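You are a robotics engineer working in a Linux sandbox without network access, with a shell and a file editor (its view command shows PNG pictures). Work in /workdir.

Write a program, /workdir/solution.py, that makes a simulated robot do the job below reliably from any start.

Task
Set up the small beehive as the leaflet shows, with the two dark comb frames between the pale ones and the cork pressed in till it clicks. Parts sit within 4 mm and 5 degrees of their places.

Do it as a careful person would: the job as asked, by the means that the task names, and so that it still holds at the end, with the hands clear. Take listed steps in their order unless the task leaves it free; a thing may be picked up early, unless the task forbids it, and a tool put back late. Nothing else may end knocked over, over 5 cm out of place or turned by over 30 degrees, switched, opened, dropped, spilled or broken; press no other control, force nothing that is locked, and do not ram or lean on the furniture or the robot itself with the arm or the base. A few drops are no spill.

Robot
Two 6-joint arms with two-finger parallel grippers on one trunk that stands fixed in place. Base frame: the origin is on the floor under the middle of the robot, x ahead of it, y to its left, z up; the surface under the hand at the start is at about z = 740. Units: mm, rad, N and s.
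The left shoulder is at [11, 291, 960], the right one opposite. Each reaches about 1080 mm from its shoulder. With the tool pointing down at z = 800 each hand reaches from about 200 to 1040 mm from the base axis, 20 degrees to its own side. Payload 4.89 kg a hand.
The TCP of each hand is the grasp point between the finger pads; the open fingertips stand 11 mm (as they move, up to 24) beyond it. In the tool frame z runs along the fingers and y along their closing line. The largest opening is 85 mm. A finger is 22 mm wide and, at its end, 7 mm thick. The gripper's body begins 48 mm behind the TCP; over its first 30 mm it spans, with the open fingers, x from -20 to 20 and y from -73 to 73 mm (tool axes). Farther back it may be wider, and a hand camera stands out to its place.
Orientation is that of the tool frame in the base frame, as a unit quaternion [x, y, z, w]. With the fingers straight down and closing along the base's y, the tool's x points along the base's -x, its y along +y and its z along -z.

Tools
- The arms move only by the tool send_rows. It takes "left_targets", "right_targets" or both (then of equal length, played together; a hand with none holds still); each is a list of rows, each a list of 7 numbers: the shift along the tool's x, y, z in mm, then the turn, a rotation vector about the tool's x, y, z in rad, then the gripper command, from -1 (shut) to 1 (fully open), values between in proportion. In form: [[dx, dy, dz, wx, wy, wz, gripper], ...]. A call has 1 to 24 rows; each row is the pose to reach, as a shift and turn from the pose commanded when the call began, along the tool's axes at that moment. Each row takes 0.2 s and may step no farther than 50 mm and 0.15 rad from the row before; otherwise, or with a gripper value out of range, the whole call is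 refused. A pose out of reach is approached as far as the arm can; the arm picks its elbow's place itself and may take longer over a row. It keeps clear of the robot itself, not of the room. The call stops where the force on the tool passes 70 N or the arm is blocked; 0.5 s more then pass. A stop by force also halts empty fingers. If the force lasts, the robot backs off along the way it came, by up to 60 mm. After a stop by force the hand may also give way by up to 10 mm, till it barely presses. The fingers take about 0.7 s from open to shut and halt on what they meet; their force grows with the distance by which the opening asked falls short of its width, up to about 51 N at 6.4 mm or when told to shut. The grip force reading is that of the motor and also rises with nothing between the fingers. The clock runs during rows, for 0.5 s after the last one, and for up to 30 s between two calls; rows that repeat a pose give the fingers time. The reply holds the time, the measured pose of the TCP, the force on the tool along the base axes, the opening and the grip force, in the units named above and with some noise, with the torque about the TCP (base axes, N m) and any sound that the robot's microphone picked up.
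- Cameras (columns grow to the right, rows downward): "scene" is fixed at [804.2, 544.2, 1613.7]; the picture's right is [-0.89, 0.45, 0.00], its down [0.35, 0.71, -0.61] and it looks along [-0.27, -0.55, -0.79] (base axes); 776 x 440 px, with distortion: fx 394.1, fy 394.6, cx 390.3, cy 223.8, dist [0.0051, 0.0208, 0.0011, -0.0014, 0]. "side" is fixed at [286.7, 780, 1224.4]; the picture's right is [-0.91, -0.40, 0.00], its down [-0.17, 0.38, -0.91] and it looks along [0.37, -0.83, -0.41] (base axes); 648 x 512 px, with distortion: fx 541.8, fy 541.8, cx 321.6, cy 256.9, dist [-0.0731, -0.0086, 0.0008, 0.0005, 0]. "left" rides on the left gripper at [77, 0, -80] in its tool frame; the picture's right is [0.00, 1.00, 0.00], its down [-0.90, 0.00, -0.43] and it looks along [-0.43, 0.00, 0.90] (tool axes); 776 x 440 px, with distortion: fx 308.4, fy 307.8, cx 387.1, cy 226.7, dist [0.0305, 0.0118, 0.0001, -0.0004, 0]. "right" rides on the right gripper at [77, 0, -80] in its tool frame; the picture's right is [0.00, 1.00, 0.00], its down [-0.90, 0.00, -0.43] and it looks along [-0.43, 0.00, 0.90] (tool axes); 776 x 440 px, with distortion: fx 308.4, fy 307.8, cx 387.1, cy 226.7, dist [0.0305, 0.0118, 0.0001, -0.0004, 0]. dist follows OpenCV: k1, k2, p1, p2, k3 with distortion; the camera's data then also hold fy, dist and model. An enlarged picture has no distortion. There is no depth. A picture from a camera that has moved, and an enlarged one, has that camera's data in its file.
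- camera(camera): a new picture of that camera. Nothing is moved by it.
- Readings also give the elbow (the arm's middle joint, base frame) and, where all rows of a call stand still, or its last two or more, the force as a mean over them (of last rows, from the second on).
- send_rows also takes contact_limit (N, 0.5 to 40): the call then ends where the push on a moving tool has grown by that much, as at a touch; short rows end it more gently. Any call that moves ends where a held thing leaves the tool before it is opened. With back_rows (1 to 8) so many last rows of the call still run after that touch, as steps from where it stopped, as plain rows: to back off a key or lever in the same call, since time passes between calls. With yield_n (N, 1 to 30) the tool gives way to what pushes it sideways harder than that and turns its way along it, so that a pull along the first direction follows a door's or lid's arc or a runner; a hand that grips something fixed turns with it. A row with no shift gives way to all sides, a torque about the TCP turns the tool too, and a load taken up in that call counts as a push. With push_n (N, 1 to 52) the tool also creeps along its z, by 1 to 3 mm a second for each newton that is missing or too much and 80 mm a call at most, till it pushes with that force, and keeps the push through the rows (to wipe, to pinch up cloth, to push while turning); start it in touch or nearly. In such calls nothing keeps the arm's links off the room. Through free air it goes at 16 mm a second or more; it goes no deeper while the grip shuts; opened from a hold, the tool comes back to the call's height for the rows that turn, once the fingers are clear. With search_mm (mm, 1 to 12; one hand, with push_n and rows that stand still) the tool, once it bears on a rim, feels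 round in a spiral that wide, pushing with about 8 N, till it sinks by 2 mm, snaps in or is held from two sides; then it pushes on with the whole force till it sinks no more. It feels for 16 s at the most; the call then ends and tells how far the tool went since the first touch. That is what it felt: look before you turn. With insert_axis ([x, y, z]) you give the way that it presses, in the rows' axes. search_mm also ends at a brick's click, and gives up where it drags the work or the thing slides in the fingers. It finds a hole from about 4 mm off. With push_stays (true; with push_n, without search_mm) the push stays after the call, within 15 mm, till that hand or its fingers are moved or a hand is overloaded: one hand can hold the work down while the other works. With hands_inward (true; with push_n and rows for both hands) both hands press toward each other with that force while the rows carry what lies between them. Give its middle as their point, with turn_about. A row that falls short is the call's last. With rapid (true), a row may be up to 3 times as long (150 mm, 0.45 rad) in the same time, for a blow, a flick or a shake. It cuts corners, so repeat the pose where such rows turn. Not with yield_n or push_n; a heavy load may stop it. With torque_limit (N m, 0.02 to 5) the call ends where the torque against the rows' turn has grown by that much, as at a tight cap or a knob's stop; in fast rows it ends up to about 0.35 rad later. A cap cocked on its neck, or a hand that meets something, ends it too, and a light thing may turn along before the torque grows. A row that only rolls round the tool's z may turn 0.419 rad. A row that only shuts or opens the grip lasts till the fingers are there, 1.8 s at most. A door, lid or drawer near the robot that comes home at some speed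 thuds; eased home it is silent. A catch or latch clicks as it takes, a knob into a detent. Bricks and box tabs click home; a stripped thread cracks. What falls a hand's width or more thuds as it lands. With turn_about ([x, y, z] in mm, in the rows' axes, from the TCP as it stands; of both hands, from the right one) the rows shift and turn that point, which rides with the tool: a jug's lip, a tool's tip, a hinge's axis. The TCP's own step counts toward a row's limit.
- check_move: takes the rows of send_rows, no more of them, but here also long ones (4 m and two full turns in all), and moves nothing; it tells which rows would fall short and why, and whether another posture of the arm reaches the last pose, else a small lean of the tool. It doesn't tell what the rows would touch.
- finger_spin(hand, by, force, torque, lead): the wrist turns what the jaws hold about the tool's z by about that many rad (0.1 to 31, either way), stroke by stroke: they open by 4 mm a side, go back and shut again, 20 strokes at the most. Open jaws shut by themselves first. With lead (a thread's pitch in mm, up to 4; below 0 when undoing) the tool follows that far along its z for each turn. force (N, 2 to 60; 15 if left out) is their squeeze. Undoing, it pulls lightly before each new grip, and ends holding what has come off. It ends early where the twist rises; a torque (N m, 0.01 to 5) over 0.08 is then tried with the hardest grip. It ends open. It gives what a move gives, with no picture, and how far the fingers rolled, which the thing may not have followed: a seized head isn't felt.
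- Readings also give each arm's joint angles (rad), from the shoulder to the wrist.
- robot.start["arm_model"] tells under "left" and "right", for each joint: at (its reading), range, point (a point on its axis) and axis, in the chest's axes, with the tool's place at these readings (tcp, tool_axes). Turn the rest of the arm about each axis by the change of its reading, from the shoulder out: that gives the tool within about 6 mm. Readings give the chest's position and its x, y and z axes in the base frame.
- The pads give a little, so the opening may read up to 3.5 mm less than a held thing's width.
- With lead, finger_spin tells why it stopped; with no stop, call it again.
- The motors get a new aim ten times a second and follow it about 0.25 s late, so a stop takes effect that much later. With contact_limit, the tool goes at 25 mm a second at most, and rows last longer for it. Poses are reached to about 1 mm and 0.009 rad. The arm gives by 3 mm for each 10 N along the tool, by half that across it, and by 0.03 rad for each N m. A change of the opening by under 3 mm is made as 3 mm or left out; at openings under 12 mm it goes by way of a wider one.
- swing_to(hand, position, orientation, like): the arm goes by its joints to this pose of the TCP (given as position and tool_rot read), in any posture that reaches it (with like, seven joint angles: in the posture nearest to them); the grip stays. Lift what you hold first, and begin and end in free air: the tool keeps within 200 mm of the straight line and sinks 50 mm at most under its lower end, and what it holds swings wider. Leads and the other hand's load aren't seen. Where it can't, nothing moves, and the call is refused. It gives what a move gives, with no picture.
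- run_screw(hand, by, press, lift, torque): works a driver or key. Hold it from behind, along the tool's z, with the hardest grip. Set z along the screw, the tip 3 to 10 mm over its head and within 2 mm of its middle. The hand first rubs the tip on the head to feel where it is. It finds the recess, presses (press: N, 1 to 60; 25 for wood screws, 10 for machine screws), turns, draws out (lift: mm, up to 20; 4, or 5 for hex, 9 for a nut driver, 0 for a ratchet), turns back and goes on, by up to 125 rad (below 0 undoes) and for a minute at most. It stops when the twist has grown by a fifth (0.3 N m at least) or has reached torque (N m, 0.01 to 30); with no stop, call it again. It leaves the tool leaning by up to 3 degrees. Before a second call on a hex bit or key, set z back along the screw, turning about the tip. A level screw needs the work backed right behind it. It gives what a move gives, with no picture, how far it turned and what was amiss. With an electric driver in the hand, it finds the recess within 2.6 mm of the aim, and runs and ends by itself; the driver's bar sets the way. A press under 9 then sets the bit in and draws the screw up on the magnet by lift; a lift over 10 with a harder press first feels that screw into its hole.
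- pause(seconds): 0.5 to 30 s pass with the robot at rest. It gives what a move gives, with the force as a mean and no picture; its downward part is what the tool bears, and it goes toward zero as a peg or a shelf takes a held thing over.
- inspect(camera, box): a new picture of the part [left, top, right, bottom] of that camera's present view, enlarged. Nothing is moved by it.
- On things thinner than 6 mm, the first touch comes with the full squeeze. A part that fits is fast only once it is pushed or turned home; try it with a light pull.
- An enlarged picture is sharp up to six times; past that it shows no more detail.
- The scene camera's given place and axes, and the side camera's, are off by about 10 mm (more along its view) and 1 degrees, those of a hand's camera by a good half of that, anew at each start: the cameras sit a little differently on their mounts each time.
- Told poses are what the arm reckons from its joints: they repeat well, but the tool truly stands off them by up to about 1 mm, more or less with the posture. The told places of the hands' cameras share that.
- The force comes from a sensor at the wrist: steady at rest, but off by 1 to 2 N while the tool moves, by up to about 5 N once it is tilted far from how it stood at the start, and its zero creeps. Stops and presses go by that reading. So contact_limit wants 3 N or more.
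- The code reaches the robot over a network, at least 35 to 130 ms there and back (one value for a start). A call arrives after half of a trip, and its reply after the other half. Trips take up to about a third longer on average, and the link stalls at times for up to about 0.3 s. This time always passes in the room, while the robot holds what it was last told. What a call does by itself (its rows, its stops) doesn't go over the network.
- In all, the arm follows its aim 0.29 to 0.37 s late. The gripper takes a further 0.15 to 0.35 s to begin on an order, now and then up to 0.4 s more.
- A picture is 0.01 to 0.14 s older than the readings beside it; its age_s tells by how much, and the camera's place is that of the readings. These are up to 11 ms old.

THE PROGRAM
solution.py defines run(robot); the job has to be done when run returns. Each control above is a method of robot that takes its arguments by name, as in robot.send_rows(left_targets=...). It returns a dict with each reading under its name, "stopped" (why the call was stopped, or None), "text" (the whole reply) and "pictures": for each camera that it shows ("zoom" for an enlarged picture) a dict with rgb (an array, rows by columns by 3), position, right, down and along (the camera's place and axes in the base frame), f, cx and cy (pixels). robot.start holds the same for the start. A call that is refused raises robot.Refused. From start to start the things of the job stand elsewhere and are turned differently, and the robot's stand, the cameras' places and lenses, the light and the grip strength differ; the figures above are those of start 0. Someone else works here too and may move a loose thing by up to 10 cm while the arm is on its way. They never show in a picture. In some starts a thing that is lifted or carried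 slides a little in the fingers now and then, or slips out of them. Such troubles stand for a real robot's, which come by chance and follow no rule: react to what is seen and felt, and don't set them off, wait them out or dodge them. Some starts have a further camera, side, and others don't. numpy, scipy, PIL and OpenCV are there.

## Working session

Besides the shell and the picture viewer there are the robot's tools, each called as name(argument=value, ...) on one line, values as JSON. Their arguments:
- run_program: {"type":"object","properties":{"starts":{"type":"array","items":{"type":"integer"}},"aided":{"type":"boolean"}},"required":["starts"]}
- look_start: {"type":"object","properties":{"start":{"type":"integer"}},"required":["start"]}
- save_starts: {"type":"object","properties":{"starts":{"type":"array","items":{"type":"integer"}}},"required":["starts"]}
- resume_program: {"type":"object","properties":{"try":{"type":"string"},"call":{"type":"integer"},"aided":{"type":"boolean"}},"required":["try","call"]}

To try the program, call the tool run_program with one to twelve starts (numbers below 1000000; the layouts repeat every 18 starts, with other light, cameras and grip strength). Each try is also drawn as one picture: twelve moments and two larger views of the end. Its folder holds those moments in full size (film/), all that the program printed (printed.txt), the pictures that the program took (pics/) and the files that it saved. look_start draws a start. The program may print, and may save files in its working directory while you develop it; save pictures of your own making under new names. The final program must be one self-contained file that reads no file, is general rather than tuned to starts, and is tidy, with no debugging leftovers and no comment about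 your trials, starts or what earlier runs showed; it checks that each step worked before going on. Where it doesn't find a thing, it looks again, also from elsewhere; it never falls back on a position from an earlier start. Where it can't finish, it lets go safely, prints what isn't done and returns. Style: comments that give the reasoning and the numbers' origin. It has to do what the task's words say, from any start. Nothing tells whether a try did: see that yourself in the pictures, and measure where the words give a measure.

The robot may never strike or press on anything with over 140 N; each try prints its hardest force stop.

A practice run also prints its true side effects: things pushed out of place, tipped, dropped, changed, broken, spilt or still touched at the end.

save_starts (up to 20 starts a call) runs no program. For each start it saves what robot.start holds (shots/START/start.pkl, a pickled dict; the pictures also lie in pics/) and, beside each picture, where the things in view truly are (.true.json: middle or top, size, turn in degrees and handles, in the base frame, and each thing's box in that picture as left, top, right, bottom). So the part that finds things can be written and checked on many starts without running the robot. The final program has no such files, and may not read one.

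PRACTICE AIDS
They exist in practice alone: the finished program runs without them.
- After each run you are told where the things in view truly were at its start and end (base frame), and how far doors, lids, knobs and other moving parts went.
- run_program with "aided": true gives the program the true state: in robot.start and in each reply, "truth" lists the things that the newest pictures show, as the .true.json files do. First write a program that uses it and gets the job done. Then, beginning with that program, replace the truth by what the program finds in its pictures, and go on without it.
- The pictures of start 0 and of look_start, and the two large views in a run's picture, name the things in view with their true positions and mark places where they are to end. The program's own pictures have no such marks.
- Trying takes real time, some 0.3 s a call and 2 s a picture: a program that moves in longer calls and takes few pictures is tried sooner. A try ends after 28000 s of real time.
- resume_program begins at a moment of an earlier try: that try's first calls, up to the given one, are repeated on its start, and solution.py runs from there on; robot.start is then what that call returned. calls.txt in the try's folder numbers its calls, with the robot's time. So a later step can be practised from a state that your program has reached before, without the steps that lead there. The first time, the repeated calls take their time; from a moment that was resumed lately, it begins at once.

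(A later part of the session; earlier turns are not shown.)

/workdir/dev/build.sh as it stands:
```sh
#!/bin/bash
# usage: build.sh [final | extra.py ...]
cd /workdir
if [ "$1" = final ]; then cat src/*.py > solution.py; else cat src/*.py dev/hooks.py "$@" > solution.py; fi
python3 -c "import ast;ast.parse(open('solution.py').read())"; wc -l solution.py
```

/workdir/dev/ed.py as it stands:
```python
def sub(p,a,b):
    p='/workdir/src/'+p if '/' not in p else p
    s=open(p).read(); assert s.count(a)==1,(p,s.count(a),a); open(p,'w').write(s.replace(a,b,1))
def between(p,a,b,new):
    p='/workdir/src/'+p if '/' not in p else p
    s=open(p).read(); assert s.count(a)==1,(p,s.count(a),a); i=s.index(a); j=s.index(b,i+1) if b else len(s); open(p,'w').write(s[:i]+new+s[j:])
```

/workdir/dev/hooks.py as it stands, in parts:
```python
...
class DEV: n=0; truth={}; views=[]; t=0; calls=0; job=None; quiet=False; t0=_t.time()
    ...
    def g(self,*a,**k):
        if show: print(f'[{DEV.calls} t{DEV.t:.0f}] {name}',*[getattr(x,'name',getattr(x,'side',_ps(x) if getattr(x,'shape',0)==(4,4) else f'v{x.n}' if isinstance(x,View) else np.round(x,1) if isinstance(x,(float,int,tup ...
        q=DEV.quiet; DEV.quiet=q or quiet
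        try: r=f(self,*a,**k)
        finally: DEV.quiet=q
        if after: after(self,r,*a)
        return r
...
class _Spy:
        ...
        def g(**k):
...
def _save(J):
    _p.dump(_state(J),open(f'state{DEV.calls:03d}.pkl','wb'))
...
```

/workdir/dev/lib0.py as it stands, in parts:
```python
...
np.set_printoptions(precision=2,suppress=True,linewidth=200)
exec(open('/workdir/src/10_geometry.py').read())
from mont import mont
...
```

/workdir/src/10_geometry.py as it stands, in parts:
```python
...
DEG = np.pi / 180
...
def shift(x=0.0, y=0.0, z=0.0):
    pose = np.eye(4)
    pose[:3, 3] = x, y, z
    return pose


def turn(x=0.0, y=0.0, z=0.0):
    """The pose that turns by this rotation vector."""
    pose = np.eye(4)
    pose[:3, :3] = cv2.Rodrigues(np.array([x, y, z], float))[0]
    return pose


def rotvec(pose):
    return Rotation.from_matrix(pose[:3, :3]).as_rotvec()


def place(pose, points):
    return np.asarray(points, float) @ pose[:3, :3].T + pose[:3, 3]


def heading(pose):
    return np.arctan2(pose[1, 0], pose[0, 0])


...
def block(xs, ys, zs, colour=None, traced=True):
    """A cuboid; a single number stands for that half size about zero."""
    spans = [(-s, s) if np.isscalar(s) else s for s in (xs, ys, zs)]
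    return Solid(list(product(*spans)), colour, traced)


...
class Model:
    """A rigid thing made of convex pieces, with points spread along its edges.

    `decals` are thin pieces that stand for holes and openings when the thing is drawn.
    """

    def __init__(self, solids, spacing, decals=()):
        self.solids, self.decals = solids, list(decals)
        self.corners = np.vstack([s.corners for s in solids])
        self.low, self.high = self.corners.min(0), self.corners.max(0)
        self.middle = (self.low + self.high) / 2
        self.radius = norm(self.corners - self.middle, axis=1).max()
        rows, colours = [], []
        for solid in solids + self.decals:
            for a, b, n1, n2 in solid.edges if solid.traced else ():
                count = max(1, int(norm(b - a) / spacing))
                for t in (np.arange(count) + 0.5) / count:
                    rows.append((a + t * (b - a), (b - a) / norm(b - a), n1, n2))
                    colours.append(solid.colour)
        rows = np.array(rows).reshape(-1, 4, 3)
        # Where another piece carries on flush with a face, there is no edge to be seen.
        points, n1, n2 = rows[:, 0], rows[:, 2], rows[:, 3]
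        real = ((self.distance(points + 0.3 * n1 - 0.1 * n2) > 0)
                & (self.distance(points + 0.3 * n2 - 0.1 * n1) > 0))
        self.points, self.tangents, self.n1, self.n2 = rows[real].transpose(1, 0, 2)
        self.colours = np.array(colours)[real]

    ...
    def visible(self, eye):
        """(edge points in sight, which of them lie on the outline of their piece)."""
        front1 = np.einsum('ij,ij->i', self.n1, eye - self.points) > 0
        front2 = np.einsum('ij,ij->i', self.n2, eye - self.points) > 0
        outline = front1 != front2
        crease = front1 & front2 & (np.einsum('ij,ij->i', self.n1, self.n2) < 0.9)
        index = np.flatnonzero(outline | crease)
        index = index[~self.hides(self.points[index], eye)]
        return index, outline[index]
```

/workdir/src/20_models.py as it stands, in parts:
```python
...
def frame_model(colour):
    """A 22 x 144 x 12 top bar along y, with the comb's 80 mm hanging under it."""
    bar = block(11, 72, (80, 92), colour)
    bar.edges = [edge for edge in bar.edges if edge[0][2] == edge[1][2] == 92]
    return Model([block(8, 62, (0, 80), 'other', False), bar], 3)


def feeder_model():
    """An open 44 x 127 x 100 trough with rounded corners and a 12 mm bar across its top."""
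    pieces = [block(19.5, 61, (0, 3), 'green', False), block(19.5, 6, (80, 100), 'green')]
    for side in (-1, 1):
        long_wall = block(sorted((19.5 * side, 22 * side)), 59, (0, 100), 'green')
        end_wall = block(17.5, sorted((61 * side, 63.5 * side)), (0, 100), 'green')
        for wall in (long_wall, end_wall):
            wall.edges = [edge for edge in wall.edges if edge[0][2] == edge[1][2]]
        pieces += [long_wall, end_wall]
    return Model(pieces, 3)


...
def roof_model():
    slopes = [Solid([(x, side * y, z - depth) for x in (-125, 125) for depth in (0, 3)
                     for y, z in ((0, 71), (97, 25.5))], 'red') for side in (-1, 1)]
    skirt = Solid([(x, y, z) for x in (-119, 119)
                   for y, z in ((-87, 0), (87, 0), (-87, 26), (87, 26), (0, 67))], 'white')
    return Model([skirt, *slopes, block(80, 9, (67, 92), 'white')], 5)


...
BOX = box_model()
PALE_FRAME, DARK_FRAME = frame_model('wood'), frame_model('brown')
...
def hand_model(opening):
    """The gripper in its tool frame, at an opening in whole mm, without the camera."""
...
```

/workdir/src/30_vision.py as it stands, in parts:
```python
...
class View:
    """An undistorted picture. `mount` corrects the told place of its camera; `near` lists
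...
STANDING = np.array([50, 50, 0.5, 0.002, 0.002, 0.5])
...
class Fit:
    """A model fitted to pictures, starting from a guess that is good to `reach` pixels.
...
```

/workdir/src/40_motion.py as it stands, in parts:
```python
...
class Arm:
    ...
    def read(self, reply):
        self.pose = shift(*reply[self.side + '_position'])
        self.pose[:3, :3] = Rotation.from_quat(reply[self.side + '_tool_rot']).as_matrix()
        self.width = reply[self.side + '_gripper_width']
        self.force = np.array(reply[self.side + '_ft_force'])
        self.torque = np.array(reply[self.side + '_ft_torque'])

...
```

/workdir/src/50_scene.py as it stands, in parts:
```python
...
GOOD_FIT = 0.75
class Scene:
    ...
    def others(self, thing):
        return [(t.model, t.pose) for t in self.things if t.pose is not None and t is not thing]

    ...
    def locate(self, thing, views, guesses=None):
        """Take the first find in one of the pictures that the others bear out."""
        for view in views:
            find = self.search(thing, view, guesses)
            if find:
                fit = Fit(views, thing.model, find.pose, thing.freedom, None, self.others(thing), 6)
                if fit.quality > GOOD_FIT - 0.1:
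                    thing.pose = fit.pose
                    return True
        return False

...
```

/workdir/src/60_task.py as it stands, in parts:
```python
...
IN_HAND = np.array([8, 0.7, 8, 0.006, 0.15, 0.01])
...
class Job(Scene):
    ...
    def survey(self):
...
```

View /workdir/pics/a.png

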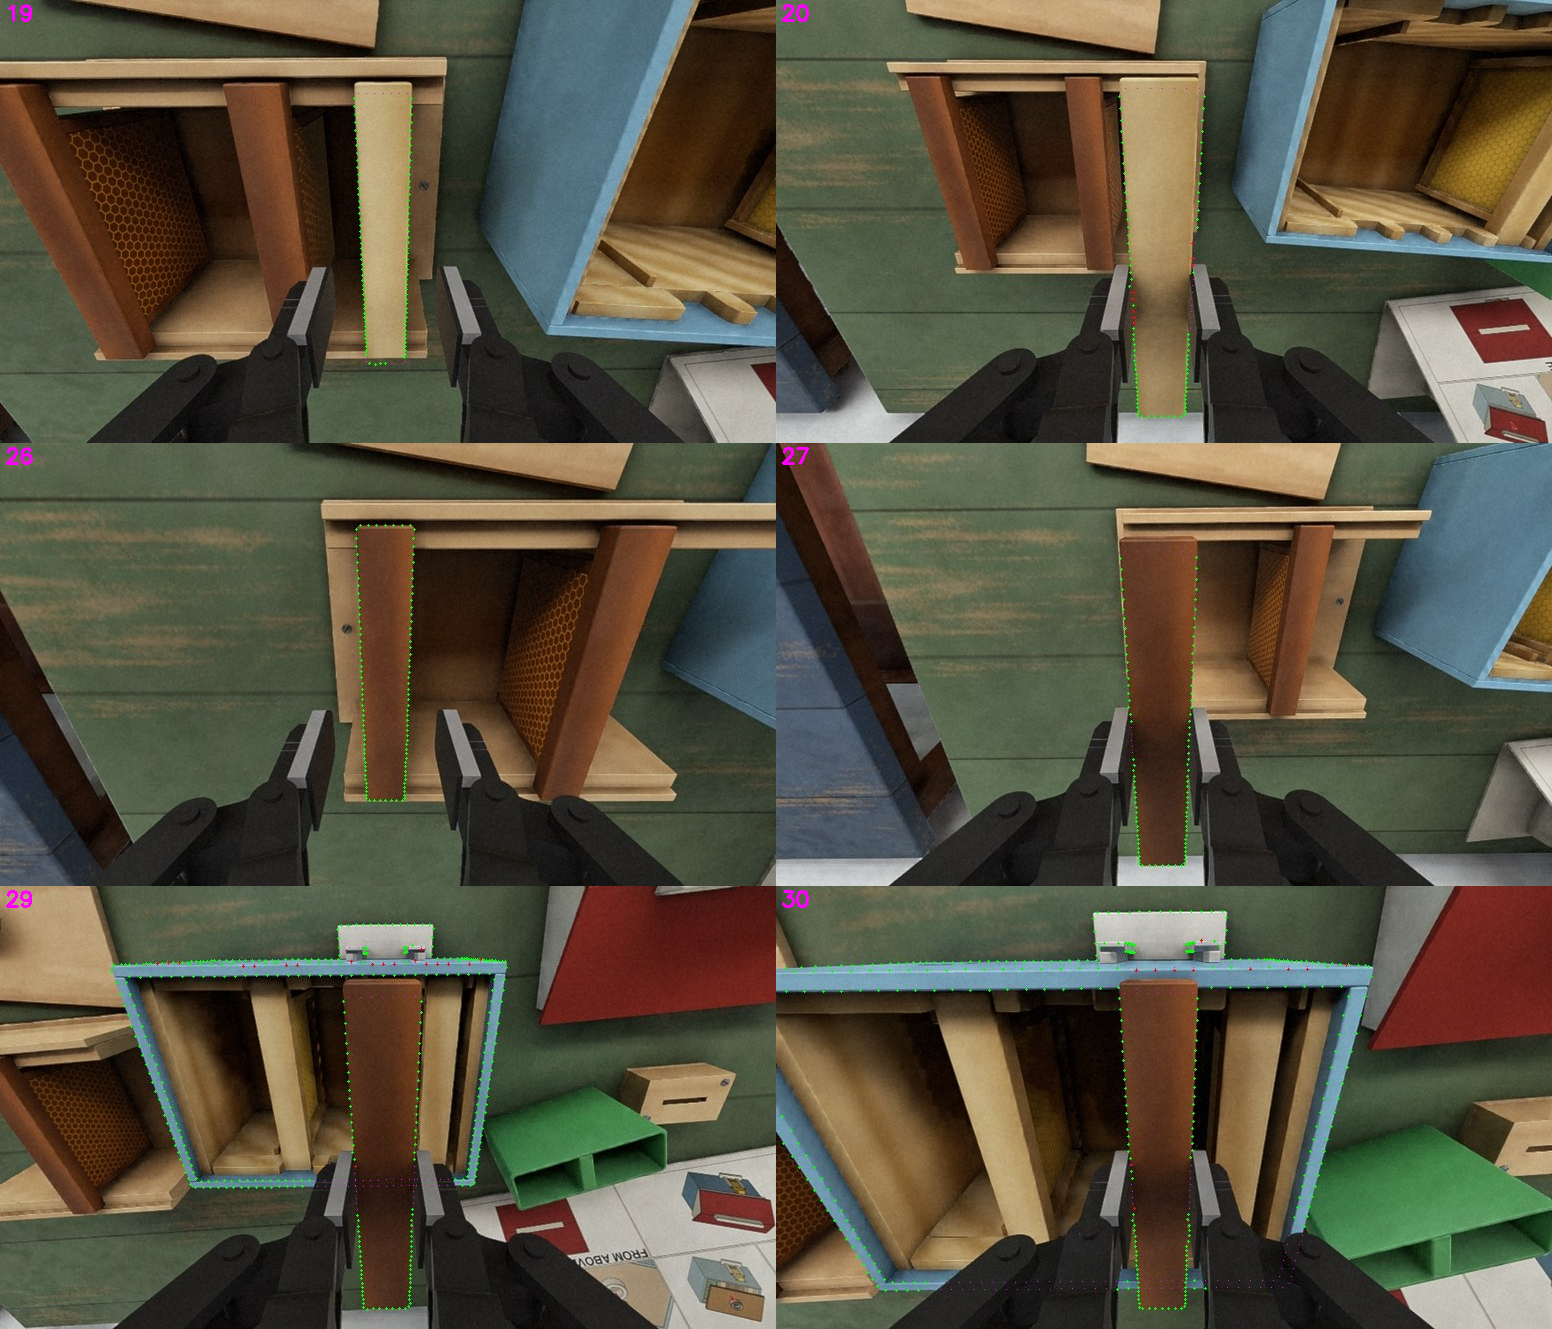

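```bash
cd /workdir; python3 - <<'EOF'
exec(open('dev/ed.py').read())
sub('10_geometry.py','''    `decals` are thin pieces that stand for holes and openings when the thing is drawn.
    """

    def __init__(self, solids, spacing, decals=()):''','''    A short edge gets up to `least` points, so that a bar's ends count beside its long sides.
    `decals` are thin pieces that stand for holes and openings when the thing is drawn.
    """

    def __init__(self, solids, spacing, decals=(), least=1):''')
sub('10_geometry.py','count = max(1, int(norm(b - a) / spacing))','count = max(int(norm(b - a) / spacing), min(least, int(norm(b - a) / 1.2) + 1))')
between('10_geometry.py','        front1 = ','        index = np.flat','''        sight = (eye - self.points) / norm(eye - self.points, axis=1, keepdims=True)
        facing1, facing2 = (self.n1 * sight).sum(1), (self.n2 * sight).sum(1)
        outline = (facing1 > 0) != (facing2 > 0)
        # Beside a face seen at a grazing angle, a crease can't be told from the outline.
        crease = (np.minimum(facing1, facing2) > 0.2) & ((self.n1 * self.n2).sum(1) < 0.9)
''')
between('20_models.py','    bar = block(11, 72','def feeder_model','''    pieces = [block(8, 62, (0, 80), 'other', False), block(11, 72, (80, 92), colour)]
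    return Model(pieces, 3, least=16)


''')
sub('20_models.py',"block(80, 9, (67, 92), 'white')], 5)","block(80, 9, (67, 92), 'white')], 5, least=14)")
sub('50_scene.py',"""                fit = Fit(views, thing.model, find.pose, thing.freedom, None, self.others(thing), 6)
                if fit.quality > GOOD_FIT - 0.1:""","""                # From farther than 620 mm, edges are too often lost in the blur.
                middle = place(find.pose, thing.model.middle)
                near = [v for v in views if v is view or norm(v.eye - middle) < 620]
                fit = Fit(near, thing.model, find.pose, thing.freedom, None, self.others(thing), 6)
                if fit.quality > GOOD_FIT - 0.15:""")
EOF
cat >> dev/lib.py <<'EOF'
def rundir(n): return glob.glob(f'/workdir/runs/{int(n):03d}_*')[0]
def load(n,i,mount=None):
    d=pickle.load(open(f'{rundir(n)}/v{i:03d}.pkl','rb')); p=d['pic']; p['rgb']=cv2.imdecode(p['rgb'],1)
    side,pose,w=min(d['hands'],key=lambda h:norm(h[1][:3,3]-p['position']))
    v=View(p,d['mount'] if mount is None else mount[side],d['table'],[(hand_model(round(w)),pose)]); v.rgb=p['rgb']; v.d=d; v.side=side; v.tool=pose; v.n=i
    return v
def ps(T):
    w=rotvec(T@turn(z=-heading(T)))/DEG
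    return f'({T[0,3]:.1f},{T[1,3]:.1f},{T[2,3]:.1f} h{heading(T)/DEG:.1f} t{w[0]:.1f},{w[1]:.1f})'
class FakeRobot:
    start=pickle.load(open('/workdir/shots/0/start.pkl','rb'))
EOF
cat > /tmp/t.py <<'EOF'
exec(open('dev/lib.py').read())
ims=[]
for i,name,m in [(13,'first pale frame',PALE_FRAME),(16,'first pale frame',PALE_FRAME),(20,'second pale frame',PALE_FRAME),(21,'second pale frame',PALE_FRAME),(23,'second pale frame',PALE_FRAME),(27,'first dark frame',DARK_FRAME),(28,'first dark frame',DARK_FRAME),(29,'first dark frame',DARK_FRAME),(30,'first dark frame',DARK_FRAME)]:
    v=load(7,i); P=v.d['poses'][name]
    for reach in (6,10,24):
        f=Fit([v],m,P,IN_HAND,v.tool,reach=reach); g=inv(v.tool)@f.pose
        print(i,reach,round(f.quality,2),f.support,place(g,[0,0,92]),g[:2,2]/DEG)
for i,name,m in [(11,'first pale frame',PALE_FRAME),(12,'first pale frame',PALE_FRAME),(18,'second pale frame',PALE_FRAME),(19,'second pale frame',PALE_FRAME),(25,'first dark frame',DARK_FRAME),(26,'first dark frame',DARK_FRAME)]:
    v=load(7,i); P=v.d['poses'][name]
    for reach in (6,10,24):
        f=Fit([v],m,P,STANDING,reach=reach)
        print(i,reach,round(f.quality,2),f.support,ps(f.pose))
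for i,x in ((17,-79),(24,29),(24,-79)):
    v=load(7,i); B=v.d['poses']['hive box']; P=B@shift(x,0,20)
    for reach in (6,10,24):
        f=Fit([v],PALE_FRAME,P,np.array([4,4,8,.03,.03,.03]),others=[(BOX,B)],reach=reach); e=inv(P)@f.pose
        print(i,reach,round(f.quality,2),f.support,place(e,[0,0,92]),rotvec(e)/DEG)
EOF
python3 /tmp/t.py
cat > dev/survey.py <<'EOF'
def dev_run(robot):
    J=Job(robot)
    J.take_stock=lambda views,f=J.take_stock:(print('missing',[t.name for t in f(views)]),[])[1]
    J.survey(); _save(J)
EOF
dev/build.sh dev/survey.py
```

```text
13 6 0.95 135 [ 0.64  0.35 16.75] [ 0.88 -0.05]
13 10 0.95 135 [ 0.64  0.35 16.75] [ 0.86 -0.03]
13 24 0.95 135 [ 0.63  0.35 16.76] [ 0.87 -0.04]
16 6 0.95 135 [-0.37  0.26 16.65] [0.16 0.13]
16 10 0.95 135 [-0.37  0.26 16.65] [0.15 0.18]
16 24 0.95 135 [-0.37  0.26 16.66] [0.16 0.16]
20 6 0.86 121 [ 1.99  0.68 11.22] [-2.85  0.12]
20 10 0.88 124 [ 3.03  0.69 11.03] [-2.47  0.06]
20 24 0.89 126 [ 3.04  0.7  11.01] [-2.48  0.01]
21 6 0.77 109 [ 2.34  0.21 14.67] [-0.38  0.13]
21 10 0.93 133 [ 3.85  0.22 14.22] [0.04 0.07]
21 24 0.93 133 [ 3.84  0.22 14.22] [0.04 0.08]
23 6 0.94 135 [ 3.58  0.22 14.26] [-0.01  0.09]
23 10 0.94 134 [ 3.58  0.22 14.26] [-0.01  0.08]
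23 24 0.94 135 [ 3.58  0.22 14.26] [-0.01  0.08]
27 6 0.94 140 [-1.14 -0.02 14.73] [ 0.52 -0.21]
27 10 0.94 141 [-1.13 -0.02 14.73] [ 0.55 -0.24]
27 24 0.94 141 [-1.13 -0.02 14.73] [ 0.54 -0.24]
28 6 0.74 105 [-2.74  0.44 14.61] [-0.42 -0.22]
28 10 0.88 124 [-0.96  0.46 14.19] [ 0.13 -0.25]
28 24 0.87 123 [-0.95  0.45 14.18] [ 0.13 -0.26]
29 6 0.73 104 [-3.63  0.14 14.65] [-0.79 -0.29]
29 10 0.87 123 [-2.58  0.14 14.43] [-0.45 -0.22]
29 24 0.86 122 [-1.1   0.15 14.02] [-0.05 -0.17]
30 6 0.76 108 [-4.02  0.13 14.51] [-1.42 -0.3 ]
30 10 0.87 124 [-2.09  0.15 14.04] [-0.84 -0.37]
30 24 0.85 120 [-1.02  0.16 13.83] [-0.48 -0.11]
11 6 1.0 150 (709.5,-315.4,751.8 h90.1 t-0.1,-0.0)
11 10 1.0 150 (709.5,-315.4,751.8 h90.1 t-0.1,-0.0)
11 24 1.0 150 (709.5,-315.4,751.8 h90.1 t-0.1,-0.0)
12 6 1.0 150 (709.5,-315.2,751.7 h90.1 t-0.1,0.1)
12 10 1.0 150 (709.5,-315.2,751.8 h90.1 t-0.1,0.1)
12 24 1.0 150 (709.5,-315.2,751.8 h90.1 t-0.1,0.1)
18 6 0.89 133 (711.8,-215.4,752.6 h90.1 t-0.1,0.0)
18 10 0.99 127 (709.7,-215.4,754.7 h90.1 t-0.1,-0.2)
18 24 0.99 127 (709.7,-215.4,754.7 h90.1 t-0.1,-0.2)
19 6 1.0 150 (709.3,-215.1,751.8 h90.1 t-0.1,0.1)
19 10 1.0 150 (709.3,-215.2,751.8 h90.1 t-0.1,0.1)
19 24 1.0 150 (709.3,-215.2,751.8 h90.1 t-0.1,0.1)
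25 6 0.91 136 (709.6,-365.3,753.0 h90.1 t0.0,-0.1)
25 10 0.91 136 (709.6,-365.3,753.0 h90.1 t0.0,-0.1)
25 24 0.9 135 (709.6,-365.3,753.0 h90.1 t0.0,-0.1)
26 6 1.0 150 (709.4,-365.2,751.5 h90.0 t0.0,-0.0)
26 10 1.0 150 (709.4,-365.2,751.5 h90.0 t0.0,-0.0)
26 24 1.0 150 (709.4,-365.2,751.6 h90.0 t0.0,-0.0)
17 6 0.71 107 [ 0.08  0.3  94.79] [-1.33 -0.22 -0.28]
17 10 0.76 100 [ 0.09  5.53 94.29] [-1.66 -2.72 -0.21]
17 24 0.86 101 [ 0.28  7.26 97.76] [-1.95 -1.49 -0.25]
24 6 0.9 105 [ 0.7  -1.13 94.42] [-0.75  0.05  0.2 ]
24 10 0.78 102 [ 0.68  8.26 93.99] [-1.61  1.24  0.17]
24 24 0.84 109 [ 0.67  8.93 94.03] [-1.45  0.72  0.18]
24 6 0.92 90 [-1.52  3.92 88.32] [ 0.07  1.05 -0.25]
24 10 0.92 90 [-1.52  3.93 88.31] [ 0.06  1.06 -0.25]
24 24 0.92 90 [-1.53  3.92 88.31] [ 0.07  1.04 -0.26]
1291 solution.py
```

run_program(starts=[0,1,2,3,4,5,6,7,9,10,11,12], aided=true)

```text
start 0: the program ran to its end; ended at 42 s after 21 calls; force stops 0; side effects: none; picture: runs/008_start0/film.png
truly, at the start (base frame, mm): hive box middle [564.0, -111.0, 802.0], turned -110.0 degrees; foundation frame middle [660.0, -315.0, 798.0], turned -90.0 degrees; comb frame middle [660.0, -365.0, 798.0], turned -90.0 degrees; comb frame middle [660.0, -465.0, 798.0], turned -90.0 degrees; foundation frame middle [660.0, -415.0, 798.0], turned -90.0 degrees; syrup feeder middle [739.0, 50.0, 790.0], turned -7.0 degrees; entrance gate middle [638.0, 137.0, 744.0], turned 178.0 degrees; crown board middle [484.0, -403.0, 752.0], turned -87.0 degrees; hive roof middle [495.0, 225.0, 786.0], turned -90.0 degrees; cork middle [634.0, 384.0, 753.0], turned -159.0 degrees; leaflet middle [910.0, 181.0, 873.0], turned -82.0 degrees
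truly, at the end (base frame, mm): hive box middle [564.0, -111.0, 802.0], turned -110.0 degrees; foundation frame middle [660.0, -315.0, 798.0], turned -90.0 degrees; comb frame middle [660.0, -365.0, 798.0], turned -90.0 degrees; comb frame middle [660.0, -465.0, 798.0], turned -90.0 degrees; foundation frame middle [660.0, -415.0, 798.0], turned -90.0 degrees; syrup feeder middle [739.0, 50.0, 790.0], turned -7.0 degrees; entrance gate middle [638.0, 137.0, 744.0], turned 178.0 degrees; crown board middle [484.0, -403.0, 752.0], turned -87.0 degrees; hive roof middle [495.0, 225.0, 786.0], turned -90.0 degrees; cork middle [634.0, 384.0, 753.0], turned -159.0 degrees
0.76 n135 c0.35 moved 3.3mm 0.2deg (815.6,165.9,741.6 h-81.6 t-0.1,0.0)
  locate leaflet True [830.72 168.12 761.47]
     search first dark frame v5 q0.91 n137 c0.91 (657.7,-466.1,753.3 h89.4 t-0.0,-0.1) mid [ 657.62 -466.04  799.31]
     v2 DARK_FRAME q0.59 n259 c0.22 moved 1.1mm 0.1deg (657.7,-465.7,752.3 h89.5 t0.0,-0.1)
  locate first dark frame False False
     search second dark frame v5 q0.91 n137 c0.91 (657.7,-466.1,753.3 h89.4 t-0.0,-0.1) mid [ 657.62 -466.04  799.31]
     v2 DARK_FRAME q0.59 n259 c0.22 moved 1.1mm 0.1deg (657.7,-465.7,752.3 h89.5 t0.0,-0.1)
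  locate second dark frame False False
  locate first pale frame False False
  locate second pale frame False False
     search crown board v1 q0.99 n148 c0.73 (483.0,-403.8,739.8 h92.9 t-0.1,-0.0) mid [ 483.   -403.78  751.78]
     v9 BOARD q0.83 n1157 c0.63 moved 0.9mm 0.0deg (482.8,-402.9,740.0 h92.9 t-0.0,-0.0)
  locate crown board True [ 482.81 -402.94  751.97]
     search gate v0 q1.00 n148 c1.00 (635.6,91.2,743.9 h178.0 t-74.5,2.6) mid [637.16 136.56 745.03]
     v9 GATE q0.90 n921 c0.79 moved 0.6mm 0.1deg (636.0,91.1,743.6 h177.9 t-74.5,2.8)
  locate gate True [637.7  136.39 744.7 ]
     search stand v0 q1.00 n80 c1.00 (699.2,209.8,740.4 h-0.0 t-0.1,0.0) mid [699.26 209.82 757.91]
     v9 STAND q0.59 n331 c0.52 moved 0.5mm 0.1deg (699.4,209.6,739.9 h-0.0 t-0.0,0.1)
     search stand v1 q1.00 n80 c1.00 (699.0,210.0,740.4 h0.0 t-0.0,0.0) mid [699.05 210.01 757.88]
     v9 STAND q0.59 n331 c0.52 moved 0.7mm 0.1deg (699.4,209.6,739.9 h-0.0 t0.0,0.1)
     search stand v2 q0.76 n61 c0.76 (699.0,208.6,740.4 h0.2 t-0.0,0.0) mid [698.96 208.6  757.88]
     v9 STAND q0.59 n331 c0.52 moved 1.2mm 0.1deg (699.4,209.6,739.9 h0.0 t0.0,0.0)
     search stand v4 q0.76 n60 c0.75 (698.7,209.7,740.2 h0.1 t0.1,-0.1) mid [698.71 209.65 757.69]
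     v9 STAND q0.59 n330 c0.52 moved 0.8mm 0.1deg (699.5,209.6,739.9 h0.0 t0.1,-0.1)
     search stand v6 q0.93 n74 c0.93 (701.9,209.7,740.2 h-0.4 t0.1,0.0) mid [701.86 209.64 757.69]
     v9 STAND q0.72 n462 c0.64 moved 1.5mm 0.0deg (700.3,209.6,739.9 h-0.5 t0.1,0.0)
  locate stand True [700.35 209.56 757.44]
     search cork v0 q1.00 n48 c1.00 (633.2,384.3,739.9 h22.3 t-0.0,-0.0) mid [633.15 384.27 752.43]
     v9 CORK q1.00 n47 c0.17 moved 0.1mm 10.1deg (633.1,384.2,739.9 h32.4 t-0.1,-0.0)
  locate cork True [633.12 384.24 752.38]
missing ['first dark frame', 'second dark frame', 'first pale frame', 'second pale frame']
END calls 21 pics 10 sim 42.3 real 95 cpu 15

start 1: the program ran to its end; ended at 43 s after 21 calls; force stops 0; side effects: none; picture: runs/008_start1/film.png
truly, at the start (base frame, mm): hive box middle [553.0, -60.0, 802.0], turned 110.0 degrees; foundation frame middle [660.0, -265.0, 798.0], turned -90.0 degrees; comb frame middle [660.0, -315.0, 798.0], turned -90.0 degrees; comb frame middle [660.0, -415.0, 798.0], turned -90.0 degrees; foundation frame middle [660.0, -365.0, 798.0], turned -90.0 degrees; syrup feeder middle [698.0, 160.0, 790.0], turned -123.0 degrees; entrance gate middle [618.0, 450.0, 744.0], turned -142.0 degrees; crown board middle [492.0, -359.0, 752.0], turned -95.0 degrees; hive roof middle [507.0, 219.0, 786.0], turned -91.0 degrees; cork middle [724.0, 359.0, 753.0], turned -29.0 degrees
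truly, at the end (base frame, mm): hive box middle [553.0, -60.0, 802.0], turned 110.0 degrees; foundation frame middle [660.0, -265.0, 798.0], turned -90.0 degrees; comb frame middle [660.0, -315.0, 798.0], turned -90.0 degrees; comb frame middle [660.0, -415.0, 798.0], turned -90.0 degrees; foundation frame middle [660.0, -365.0, 798.0], turned -90.0 degrees; syrup feeder middle [698.0, 160.0, 790.0], turned -123.0 degrees; entrance gate middle [618.0, 450.0, 744.0], turned -142.0 degrees; crown board middle [492.0, -359.0, 752.0], turned -95.0 degrees; hive roof middle [507.0, 219.0, 786.0], turned -91.0 degrees; cork middle [724.0, 359.0, 753.0], turned -29.0 degrees
earch feeder v0 q0.93 n162 c0.93 (697.9,157.0,739.1 h57.0 t-0.0,0.0) mid [697.97 157.05 789.14]
     v9 FEEDER q0.60 n630 c0.41 moved 3.9mm 0.7deg (698.1,160.5,741.0 h57.7 t0.1,-0.1)
     search feeder v1 q0.88 n128 c0.88 (699.0,159.7,739.9 h57.3 t-0.0,-0.1) mid [698.92 159.71 789.9 ]
     v9 FEEDER q0.63 n663 c0.43 moved 1.8mm 0.3deg (698.4,160.7,741.2 h57.5 t0.1,-0.2)
  locate feeder True [698.22 160.58 791.21]
     search leaflet v0 q0.91 n59 c0.91 (817.0,207.2,740.3 h-80.2 t-0.1,-0.0) mid [832.   209.83 760.19]
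     v8 LEAFLET q0.92 n165 c0.43 moved 2.0mm 0.2deg (817.1,206.9,742.3 h-80.1 t-0.3,-0.1)
  locate leaflet True [832.15 209.63 762.13]
     search first dark frame v5 q0.97 n145 c0.97 (658.7,-415.0,753.1 h89.9 t0.0,-0.0) mid [ 658.69 -415.05  799.14]
     v2 DARK_FRAME q0.51 n249 c0.21 moved 0.8mm 0.2deg (659.5,-414.9,753.0 h89.8 t0.0,-0.1)
     search first dark frame v0 q0.84 n79 c0.53 (593.2,599.7,752.3 h89.9 t0.0,0.0) mid [593.17 599.72 798.34]
     v0 DARK_FRAME q0.82 n77 c0.26 moved 0.2mm 0.0deg (593.2,599.8,752.5 h89.9 t0.0,0.0)
  locate first dark frame True [593.18 599.73 798.54]
     search second dark frame v5 q0.97 n145 c0.97 (658.7,-415.0,753.1 h89.9 t0.0,-0.0) mid [ 658.69 -415.05  799.14]
     v2 DARK_FRAME q0.51 n249 c0.21 moved 0.8mm 0.2deg (659.5,-414.9,753.0 h89.8 t0.0,-0.1)
  locate second dark frame False False
  locate first pale frame False False
  locate second pale frame False False
     search crown board v1 q0.97 n158 c0.77 (491.2,-359.4,741.1 h85.1 t-0.2,0.0) mid [ 491.2  -359.33  753.09]
     v9 BOARD q0.76 n905 c0.49 moved 1.2mm 0.1deg (492.1,-359.1,740.4 h85.2 t-0.2,-0.0)
  locate crown board True [ 492.08 -359.08  752.39]
     search gate v0 q1.00 n140 c1.00 (646.3,414.8,744.3 h-141.4 t-58.3,-46.5) mid [618.06 450.25 745.39]
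     v3 GATE q1.00 n139 c0.26 moved 0.7mm 0.0deg (646.3,415.0,745.0 h-141.4 t-58.3,-46.5)
  locate gate True [618.02 450.39 746.07]
     search stand v0 q1.00 n80 c1.00 (699.9,259.7,740.9 h-0.2 t-0.1,0.1) mid [699.88 259.67 758.4 ]
     v9 STAND q0.96 n169 c0.26 moved 0.6mm 0.7deg (700.0,259.0,740.8 h0.5 t-0.1,0.1)
  locate stand True [700.01 259.05 758.32]
     search cork v0 q1.00 n53 c1.00 (724.0,358.6,740.0 h4.2 t-0.0,-0.0) mid [724.04 358.65 752.46]
     v7 CORK q1.00 n52 c0.18 moved 0.0mm 4.3deg (724.0,358.6,739.9 h-0.1 t-0.1,-0.1)
  locate cork True [724.03 358.65 752.43]
missing ['second dark frame', 'first pale frame', 'second pale frame']
END calls 21 pics 10 sim 43.0 real 91 cpu 12

start 2: the program ran to its end; ended at 44 s after 22 calls; force stops 0; side effects: none; picture: runs/008_start2/film.png
truly, at the start (base frame, mm): hive box middle [662.0, -6.0, 802.0], turned 2.0 degrees; foundation frame middle [760.0, -165.0, 798.0], turned -90.0 degrees; comb frame middle [760.0, -215.0, 798.0], turned -90.0 degrees; comb frame middle [760.0, -315.0, 798.0], turned -90.0 degrees; foundation frame middle [760.0, -265.0, 798.0], turned -90.0 degrees; syrup feeder middle [805.0, 206.0, 790.0], turned -76.0 degrees; entrance gate middle [870.0, -14.0, 744.0], turned -56.0 degrees; crown board middle [597.0, -259.0, 752.0], turned -92.0 degrees; hive roof middle [610.0, 365.0, 786.0], turned -94.0 degrees; cork middle [772.0, 466.0, 753.0], turned -52.0 degrees
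truly, at the end (base frame, mm): hive box middle [662.0, -6.0, 802.0], turned 2.0 degrees; foundation frame middle [760.0, -165.0, 798.0], turned -90.0 degrees; comb frame middle [760.0, -215.0, 798.0], turned -90.0 degrees; comb frame middle [760.0, -315.0, 798.0], turned -90.0 degrees; foundation frame middle [760.0, -265.0, 798.0], turned -90.0 degrees; syrup feeder middle [805.0, 206.0, 790.0], turned -76.0 degrees; entrance gate middle [870.0, -14.0, 744.0], turned -56.0 degrees; crown board middle [597.0, -259.0, 752.0], turned -92.0 degrees; hive roof middle [610.0, 365.0, 786.0], turned -94.0 degrees; cork middle [772.0, 466.0, 753.0], turned -52.0 degrees
06.3,202.4,739.2 h103.7 t-0.1,-0.1) mid [806.2  202.46 789.22]
     v9 FEEDER q0.71 n529 c0.37 moved 5.0mm 0.4deg (805.3,207.2,740.1 h104.0 t0.1,-0.2)
  locate feeder True [805.12 207.06 790.12]
     search leaflet v0 q0.91 n59 c0.91 (926.0,316.1,740.4 h-80.1 t-0.1,-0.0) mid [941.03 318.81 760.28]
     v9 LEAFLET q0.93 n126 c0.49 moved 0.7mm 0.2deg (925.7,315.8,740.9 h-80.1 t-0.2,-0.1)
  locate leaflet True [940.66 318.49 760.81]
     search first dark frame v6 q0.97 n146 c0.97 (759.7,-215.0,752.8 h89.9 t-0.1,-0.0) mid [ 759.65 -214.92  798.85]
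     v2 DARK_FRAME q0.68 n523 c0.44 moved 0.9mm 0.1deg (759.7,-214.8,752.0 h90.0 t-0.1,-0.1)
  locate first dark frame True [ 759.6  -214.76  798.  ]
     search second dark frame v5 q0.95 n142 c0.95 (758.9,-315.1,752.4 h89.7 t0.0,-0.0) mid [ 758.85 -315.12  798.37]
     v2 DARK_FRAME q0.66 n479 c0.40 moved 1.3mm 0.1deg (759.7,-314.5,751.7 h89.8 t0.1,-0.1)
  locate second dark frame True [ 759.67 -314.52  797.66]
     search first pale frame v9 q0.90 n135 c0.90 (762.5,-263.8,753.2 h90.2 t-0.1,-0.1) mid [ 762.4  -263.65  799.2 ]
     v2 PALE_FRAME q0.88 n757 c0.63 moved 2.3mm 0.2deg (761.1,-265.2,752.1 h90.0 t-0.2,-0.1)
  locate first pale frame True [ 760.99 -265.05  798.1 ]
     search second pale frame v9 q0.96 n111 c0.74 (761.4,-165.5,751.9 h90.0 t-0.2,-0.1) mid [ 761.3  -165.42  797.87]
     v1 PALE_FRAME q0.92 n803 c0.59 moved 1.0mm 0.1deg (760.4,-165.3,752.2 h90.0 t-0.2,-0.1)
  locate second pale frame True [ 760.34 -165.16  798.15]
     search crown board v1 q0.99 n164 c0.80 (595.7,-257.9,740.5 h88.5 t-0.1,-0.0) mid [ 595.72 -257.93  752.54]
     v9 BOARD q0.92 n1262 c0.68 moved 1.3mm 0.1deg (596.6,-258.5,739.7 h88.4 t-0.0,-0.0)
  locate crown board True [ 596.58 -258.51  751.69]
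     search gate v1 q0.98 n145 c0.98 (907.2,12.0,743.6 h-56.1 t41.5,-61.9) mid [869.52 -13.32 744.74]
     v9 GATE q0.96 n955 c0.82 moved 0.9mm 0.2deg (908.0,11.8,743.7 h-56.3 t41.3,-62.1)
  locate gate True [870.25 -13.34 744.82]
     search stand v0 q1.00 n80 c1.00 (799.8,360.4,740.5 h-0.1 t-0.1,-0.1) mid [799.75 360.43 757.98]
     v9 STAND q0.94 n281 c0.50 moved 0.4mm 0.2deg (800.0,360.4,740.8 h0.0 t-0.0,-0.1)
  locate stand True [799.94 360.4  758.27]
     search cork v0 q1.00 n49 c1.00 (771.4,466.2,739.9 h0.6 t-0.0,-0.0) mid [771.37 466.21 752.43]
     v9 CORK q1.00 n49 c0.22 moved 0.1mm 9.2deg (771.5,466.2,739.8 h-8.6 t-0.1,-0.1)
  locate cork True [771.45 466.2  752.33]
missing []
END calls 22 pics 10 sim 43.8 real 98 cpu 11

start 3: the program ran to its end; ended at 43 s after 21 calls; force stops 0; side effects: none; picture: runs/008_start3/film.png
truly, at the start (base frame, mm): hive box middle [481.0, -14.0, 802.0], turned -96.0 degrees; foundation frame middle [610.0, -215.0, 798.0], turned -90.0 degrees; comb frame middle [610.0, -265.0, 798.0], turned -90.0 degrees; comb frame middle [610.0, -365.0, 798.0], turned -90.0 degrees; foundation frame middle [610.0, -315.0, 798.0], turned -90.0 degrees; syrup feeder middle [694.0, 131.0, 790.0], turned -178.0 degrees; entrance gate middle [490.0, 200.0, 744.0], turned -174.0 degrees; crown board middle [427.0, -273.0, 752.0], turned -85.0 degrees; hive roof middle [464.0, 374.0, 786.0], turned 1.0 degrees; cork middle [677.0, 382.0, 753.0], turned -177.0 degrees; leaflet middle [870.0, 275.0, 873.0], turned -80.0 degrees
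truly, at the end (base frame, mm): hive box middle [481.0, -14.0, 802.0], turned -96.0 degrees; foundation frame middle [610.0, -215.0, 798.0], turned -90.0 degrees; comb frame middle [610.0, -265.0, 798.0], turned -90.0 degrees; comb frame middle [610.0, -365.0, 798.0], turned -90.0 degrees; foundation frame middle [610.0, -315.0, 798.0], turned -90.0 degrees; syrup feeder middle [694.0, 131.0, 790.0], turned -178.0 degrees; entrance gate middle [490.0, 200.0, 744.0], turned -174.0 degrees; crown board middle [427.0, -273.0, 752.0], turned -85.0 degrees; hive roof middle [464.0, 374.0, 786.0], turned 1.0 degrees; cork middle [677.0, 382.0, 753.0], turned -177.0 degrees
95.3,130.3,739.6 h1.6 t-0.1,-0.3) mid [695.03 130.38 789.57]
     v9 FEEDER q0.85 n911 c0.58 moved 1.2mm 0.3deg (695.5,131.4,739.9 h1.7 t-0.1,-0.6)
  locate feeder True [695.01 131.48 789.87]
     search leaflet v0 q0.85 n53 c0.82 (775.8,263.3,740.0 h-80.4 t-0.0,-0.0) mid [790.82 265.82 759.85]
     v9 LEAFLET q0.91 n182 c0.40 moved 5.8mm 0.1deg (776.7,257.8,741.4 h-80.4 t-0.1,-0.0)
  locate leaflet True [791.77 260.35 761.29]
     search first dark frame v6 q0.93 n140 c0.93 (608.7,-265.6,752.3 h89.9 t-0.1,-0.0) mid [ 608.74 -265.57  798.34]
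     v2 DARK_FRAME q0.66 n476 c0.40 moved 0.5mm 0.0deg (609.0,-265.4,752.0 h89.9 t-0.1,-0.0)
  locate first dark frame True [ 608.99 -265.34  798.02]
     search second dark frame v5 q0.95 n143 c0.95 (607.7,-365.4,752.5 h90.0 t0.1,-0.0) mid [ 607.67 -365.39  798.46]
     v2 DARK_FRAME q0.58 n314 c0.26 moved 1.9mm 0.3deg (609.2,-364.7,751.5 h89.7 t0.1,0.0)
  locate second dark frame False False
     search first pale frame v9 q0.88 n91 c0.61 (610.2,-215.6,751.7 h89.7 t-0.1,-0.0) mid [ 610.13 -215.53  797.68]
     v1 PALE_FRAME q0.94 n869 c0.65 moved 0.3mm 0.3deg (610.1,-215.5,751.9 h90.0 t-0.1,-0.0)
  locate first pale frame True [ 610.09 -215.42  797.94]
     search second pale frame v7 q0.90 n92 c0.61 (604.0,-316.4,751.3 h90.1 t-0.1,-0.0) mid [ 603.94 -316.32  797.31]
     v2 PALE_FRAME q0.77 n478 c0.40 moved 1.3mm 0.1deg (603.7,-315.5,752.1 h90.0 t-0.1,-0.0)
  locate second pale frame True [ 603.64 -315.39  798.14]
     search crown board v1 q0.97 n127 c0.62 (427.5,-272.9,739.6 h95.2 t-0.0,-0.1) mid [ 427.51 -272.93  751.61]
     v9 BOARD q0.87 n1211 c0.66 moved 0.6mm 0.3deg (427.1,-273.4,739.7 h95.5 t-0.0,-0.1)
  locate crown board True [ 427.12 -273.39  751.7 ]
     search gate v0 q0.99 n144 c0.99 (494.9,155.1,743.4 h-174.4 t-74.1,-7.3) mid [490.44 200.24 744.55]
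     v9 GATE q0.99 n880 c0.84 moved 0.5mm 0.2deg (494.4,155.0,743.1 h-174.2 t-74.1,-7.6)
  locate gate True [489.83 200.12 744.25]
     search stand v0 q1.00 n80 c1.00 (650.5,310.1,740.1 h0.3 t-0.0,-0.1) mid [650.52 310.15 757.59]
     v9 STAND q0.88 n440 c0.69 moved 0.7mm 0.5deg (649.9,310.3,740.1 h-0.2 t-0.0,-0.1)
  locate stand True [649.84 310.32 757.62]
     search cork v0 q1.00 n48 c1.00 (676.5,382.6,739.9 h24.5 t-0.0,-0.0) mid [676.49 382.6  752.43]
     v9 CORK q0.90 n120 c0.30 moved 0.6mm 7.8deg (676.1,383.0,740.1 h32.3 t-0.0,-0.1)
  locate cork True [676.05 382.97 752.65]
missing ['second dark frame']
END calls 21 pics 10 sim 42.9 real 94 cpu 11

start 4: the program ran to its end; ended at 46 s after 22 calls; force stops 0; side effects: none; picture: runs/008_start4/film.png
truly, at the start (base frame, mm): hive box middle [619.0, 36.0, 802.0], turned 28.0 degrees; foundation frame middle [760.0, -215.0, 798.0], turned -90.0 degrees; comb frame middle [760.0, -265.0, 798.0], turned -90.0 degrees; comb frame middle [760.0, -365.0, 798.0], turned -90.0 degrees; foundation frame middle [760.0, -315.0, 798.0], turned -90.0 degrees; syrup feeder middle [820.0, -143.0, 790.0], turned -90.0 degrees; entrance gate middle [849.0, 481.0, 744.0], turned -173.0 degrees; crown board middle [588.0, -283.0, 752.0], turned -91.0 degrees; hive roof middle [627.0, 388.0, 786.0], turned 83.0 degrees; cork middle [778.0, 388.0, 753.0], turned 59.0 degrees
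truly, at the end (base frame, mm): hive box middle [619.0, 36.0, 802.0], turned 28.0 degrees; foundation frame middle [760.0, -215.0, 798.0], turned -90.0 degrees; comb frame middle [760.0, -265.0, 798.0], turned -90.0 degrees; comb frame middle [760.0, -365.0, 798.0], turned -90.0 degrees; foundation frame middle [760.0, -315.0, 798.0], turned -90.0 degrees; syrup feeder middle [820.0, -143.0, 790.0], turned -90.0 degrees; entrance gate middle [849.0, 481.0, 744.0], turned -173.0 degrees; crown board middle [588.0, -283.0, 752.0], turned -91.0 degrees; hive roof middle [627.0, 388.0, 786.0], turned 83.0 degrees; cork middle [778.0, 388.0, 753.0], turned 59.0 degrees
5,739.1 h89.4 t-0.1,-0.0) mid [ 819.03 -146.36  789.11]
     v9 FEEDER q0.67 n649 c0.46 moved 2.8mm 0.3deg (820.2,-144.2,740.3 h89.7 t-0.3,-0.0)
  locate feeder True [ 820.16 -143.95  790.32]
     search leaflet v0 q0.91 n50 c0.77 (923.7,271.1,740.0 h-80.2 t-0.0,0.0) mid [938.72 273.72 759.89]
     v9 LEAFLET q0.88 n275 c0.71 moved 5.9mm 0.1deg (924.4,265.5,741.9 h-80.1 t-0.1,0.0)
  locate leaflet True [939.47 268.18 761.73]
     search first dark frame v6 q0.95 n143 c0.95 (759.8,-265.2,752.4 h90.4 t-0.0,-0.0) mid [ 759.78 -265.14  798.44]
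     v2 DARK_FRAME q0.56 n450 c0.38 moved 1.2mm 0.3deg (758.8,-265.1,751.8 h90.1 t-0.0,-0.1)
     search first dark frame v5 q0.87 n130 c0.87 (758.7,-365.1,752.3 h89.8 t0.0,-0.0) mid [ 758.7  -365.14  798.25]
     v3 DARK_FRAME q0.87 n131 c0.15 moved 0.2mm 0.0deg (758.7,-365.2,752.5 h89.8 t0.0,-0.0)
  locate first dark frame True [ 758.62 -365.24  798.47]
     search second dark frame v6 q0.95 n143 c0.95 (759.8,-265.2,752.4 h90.4 t-0.0,-0.0) mid [ 759.78 -265.14  798.44]
     v2 DARK_FRAME q0.56 n450 c0.38 moved 1.2mm 0.3deg (758.8,-265.1,751.8 h90.1 t-0.0,-0.1)
  locate second dark frame False False
     search first pale frame v5 q0.97 n146 c0.97 (761.9,-315.5,753.2 h89.8 t0.1,-0.1) mid [ 761.82 -315.61  799.18]
     v2 PALE_FRAME q0.92 n228 c0.22 moved 0.5mm 0.1deg (761.7,-315.3,752.8 h89.9 t0.1,-0.1)
  locate first pale frame True [ 761.64 -315.37  798.81]
  locate second pale frame False False
     search crown board v1 q0.83 n170 c0.83 (585.7,-282.4,740.7 h89.0 t-0.1,-0.0) mid [ 585.65 -282.35  752.65]
     v9 BOARD q0.70 n751 c0.41 moved 2.7mm 0.2deg (588.2,-283.3,740.1 h89.2 t-0.1,-0.0)
  locate crown board True [ 588.16 -283.27  752.13]
     search gate v0 q1.00 n140 c1.00 (854.0,435.0,743.8 h-172.8 t-73.9,-9.4) mid [848.24 480.01 744.92]
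     v9 GATE q1.00 n140 c0.26 moved 0.3mm 0.1deg (853.8,435.1,744.0 h-172.8 t-74.0,-9.4)
  locate gate True [848.13 480.06 745.13]
     search stand v0 q0.99 n79 c0.99 (798.8,309.0,740.5 h-0.3 t-0.1,-0.0) mid [798.78 309.05 757.95]
     v9 STAND q0.88 n520 c0.81 moved 1.1mm 0.4deg (799.5,309.9,740.6 h0.1 t-0.0,-0.1)
  locate stand True [799.46 309.89 758.09]
     search cork v0 q0.96 n52 c0.96 (777.2,387.0,739.9 h1.7 t-0.0,-0.1) mid [777.23 386.98 752.45]
     v9 CORK q0.74 n141 c0.34 moved 0.8mm 17.9deg (777.4,387.3,740.6 h19.6 t-0.0,-0.1)
  locate cork True [777.36 387.34 753.13]
missing ['second dark frame', 'second pale frame']
END calls 22 pics 10 sim 45.5 real 101 cpu 12

start 5: the program ran to its end; ended at 46 s after 22 calls; force stops 0; side effects: none; picture: runs/008_start5/film.png
truly, at the start (base frame, mm): hive box middle [476.0, -71.0, 802.0], turned -129.0 degrees; foundation frame middle [660.0, -265.0, 798.0], turned -90.0 degrees; comb frame middle [660.0, -315.0, 798.0], turned -90.0 degrees; comb frame middle [660.0, -415.0, 798.0], turned -90.0 degrees; foundation frame middle [660.0, -365.0, 798.0], turned -90.0 degrees; syrup feeder middle [719.0, 104.0, 790.0], turned 30.0 degrees; entrance gate middle [702.0, -95.0, 744.0], turned -54.0 degrees; crown board middle [488.0, -366.0, 752.0], turned -90.0 degrees; hive roof middle [521.0, 226.0, 786.0], turned -85.0 degrees; cork middle [629.0, 499.0, 753.0], turned 153.0 degrees; leaflet middle [921.0, 209.0, 873.0], turned -80.0 degrees
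truly, at the end (base frame, mm): hive box middle [476.0, -71.0, 802.0], turned -129.0 degrees; foundation frame middle [660.0, -265.0, 798.0], turned -90.0 degrees; comb frame middle [660.0, -315.0, 798.0], turned -90.0 degrees; comb frame middle [660.0, -415.0, 798.0], turned -90.0 degrees; foundation frame middle [660.0, -365.0, 798.0], turned -90.0 degrees; syrup feeder middle [719.0, 104.0, 790.0], turned 30.0 degrees; entrance gate middle [702.0, -95.0, 744.0], turned -54.0 degrees; crown board middle [488.0, -366.0, 752.0], turned -90.0 degrees; hive roof middle [521.0, 226.0, 786.0], turned -85.0 degrees; cork middle [629.0, 499.0, 753.0], turned 153.0 degrees
 12.8mm 0.7deg (486.5,-80.0,727.4 h-128.7 t-0.5,-0.4)
   mount [  0.17  -0.49 -11.94] [-0.63 -0.11  0.64] box (486.2,-78.8,740.0 h-129.4 t-0.0,-0.1)
     search roof v0 q0.98 n313 c0.98 (520.8,225.6,740.7 h95.0 t-0.2,-0.0) mid [520.74 225.79 786.7 ]
     v9 ROOF q0.84 n1408 c0.55 moved 0.3mm 0.2deg (521.0,225.8,740.8 h95.1 t-0.1,-0.2)
  locate roof True [520.87 225.83 786.81]
     search feeder v0 q0.92 n164 c0.92 (717.5,100.8,739.8 h29.4 t-0.1,0.0) mid [717.57 100.92 789.76]
     v9 FEEDER q0.64 n1001 c0.64 moved 3.7mm 0.1deg (719.1,104.1,740.4 h29.4 t-0.0,-0.1)
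  locate feeder True [719.03 104.15 790.4 ]
     search leaflet v1 q0.80 n43 c0.67 (837.2,143.1,739.6 h-80.2 t0.0,-0.1) mid [852.22 145.69 759.53]
     v7 LEAFLET q0.77 n113 c0.58 moved 16.8mm 0.0deg (840.1,126.6,739.6 h-80.2 t0.0,-0.1)
  locate leaflet True [855.13 129.15 759.52]
     search first dark frame v5 q0.96 n144 c0.96 (658.6,-414.9,753.0 h89.8 t0.0,-0.0) mid [ 658.55 -414.88  799.03]
     v2 DARK_FRAME q0.60 n220 c0.18 moved 1.0mm 0.1deg (658.5,-414.5,752.1 h89.9 t0.0,-0.1)
  locate first dark frame False False
     search second dark frame v5 q0.96 n144 c0.96 (658.6,-414.9,753.0 h89.8 t0.0,-0.0) mid [ 658.55 -414.88  799.03]
     v2 DARK_FRAME q0.60 n220 c0.18 moved 1.0mm 0.1deg (658.5,-414.5,752.1 h89.9 t0.0,-0.1)
  locate second dark frame False False
  locate first pale frame False False
  locate second pale frame False False
     search crown board v1 q0.92 n146 c0.72 (487.1,-366.5,739.9 h90.2 t0.0,-0.1) mid [ 487.08 -366.54  751.85]
     v9 BOARD q0.95 n965 c0.52 moved 0.7mm 0.2deg (487.8,-366.4,739.7 h90.4 t0.1,-0.1)
  locate crown board True [ 487.79 -366.43  751.67]
     search gate v0 q0.97 n140 c0.97 (738.7,-71.3,743.5 h-54.1 t43.7,-60.3) mid [701.94 -97.87 744.68]
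     v9 GATE q0.97 n1072 c0.82 moved 2.4mm 0.1deg (738.3,-69.0,744.2 h-54.2 t43.6,-60.4)
  locate gate True [701.55 -95.53 745.34]
     search stand v0 q1.00 n80 c1.00 (700.0,259.1,740.3 h0.2 t-0.0,0.0) mid [700.04 259.14 757.8 ]
     v9 STAND q0.89 n391 c0.81 moved 1.2mm 0.2deg (699.7,259.8,741.2 h0.1 t-0.1,0.0)
  locate stand True [699.7  259.85 758.68]
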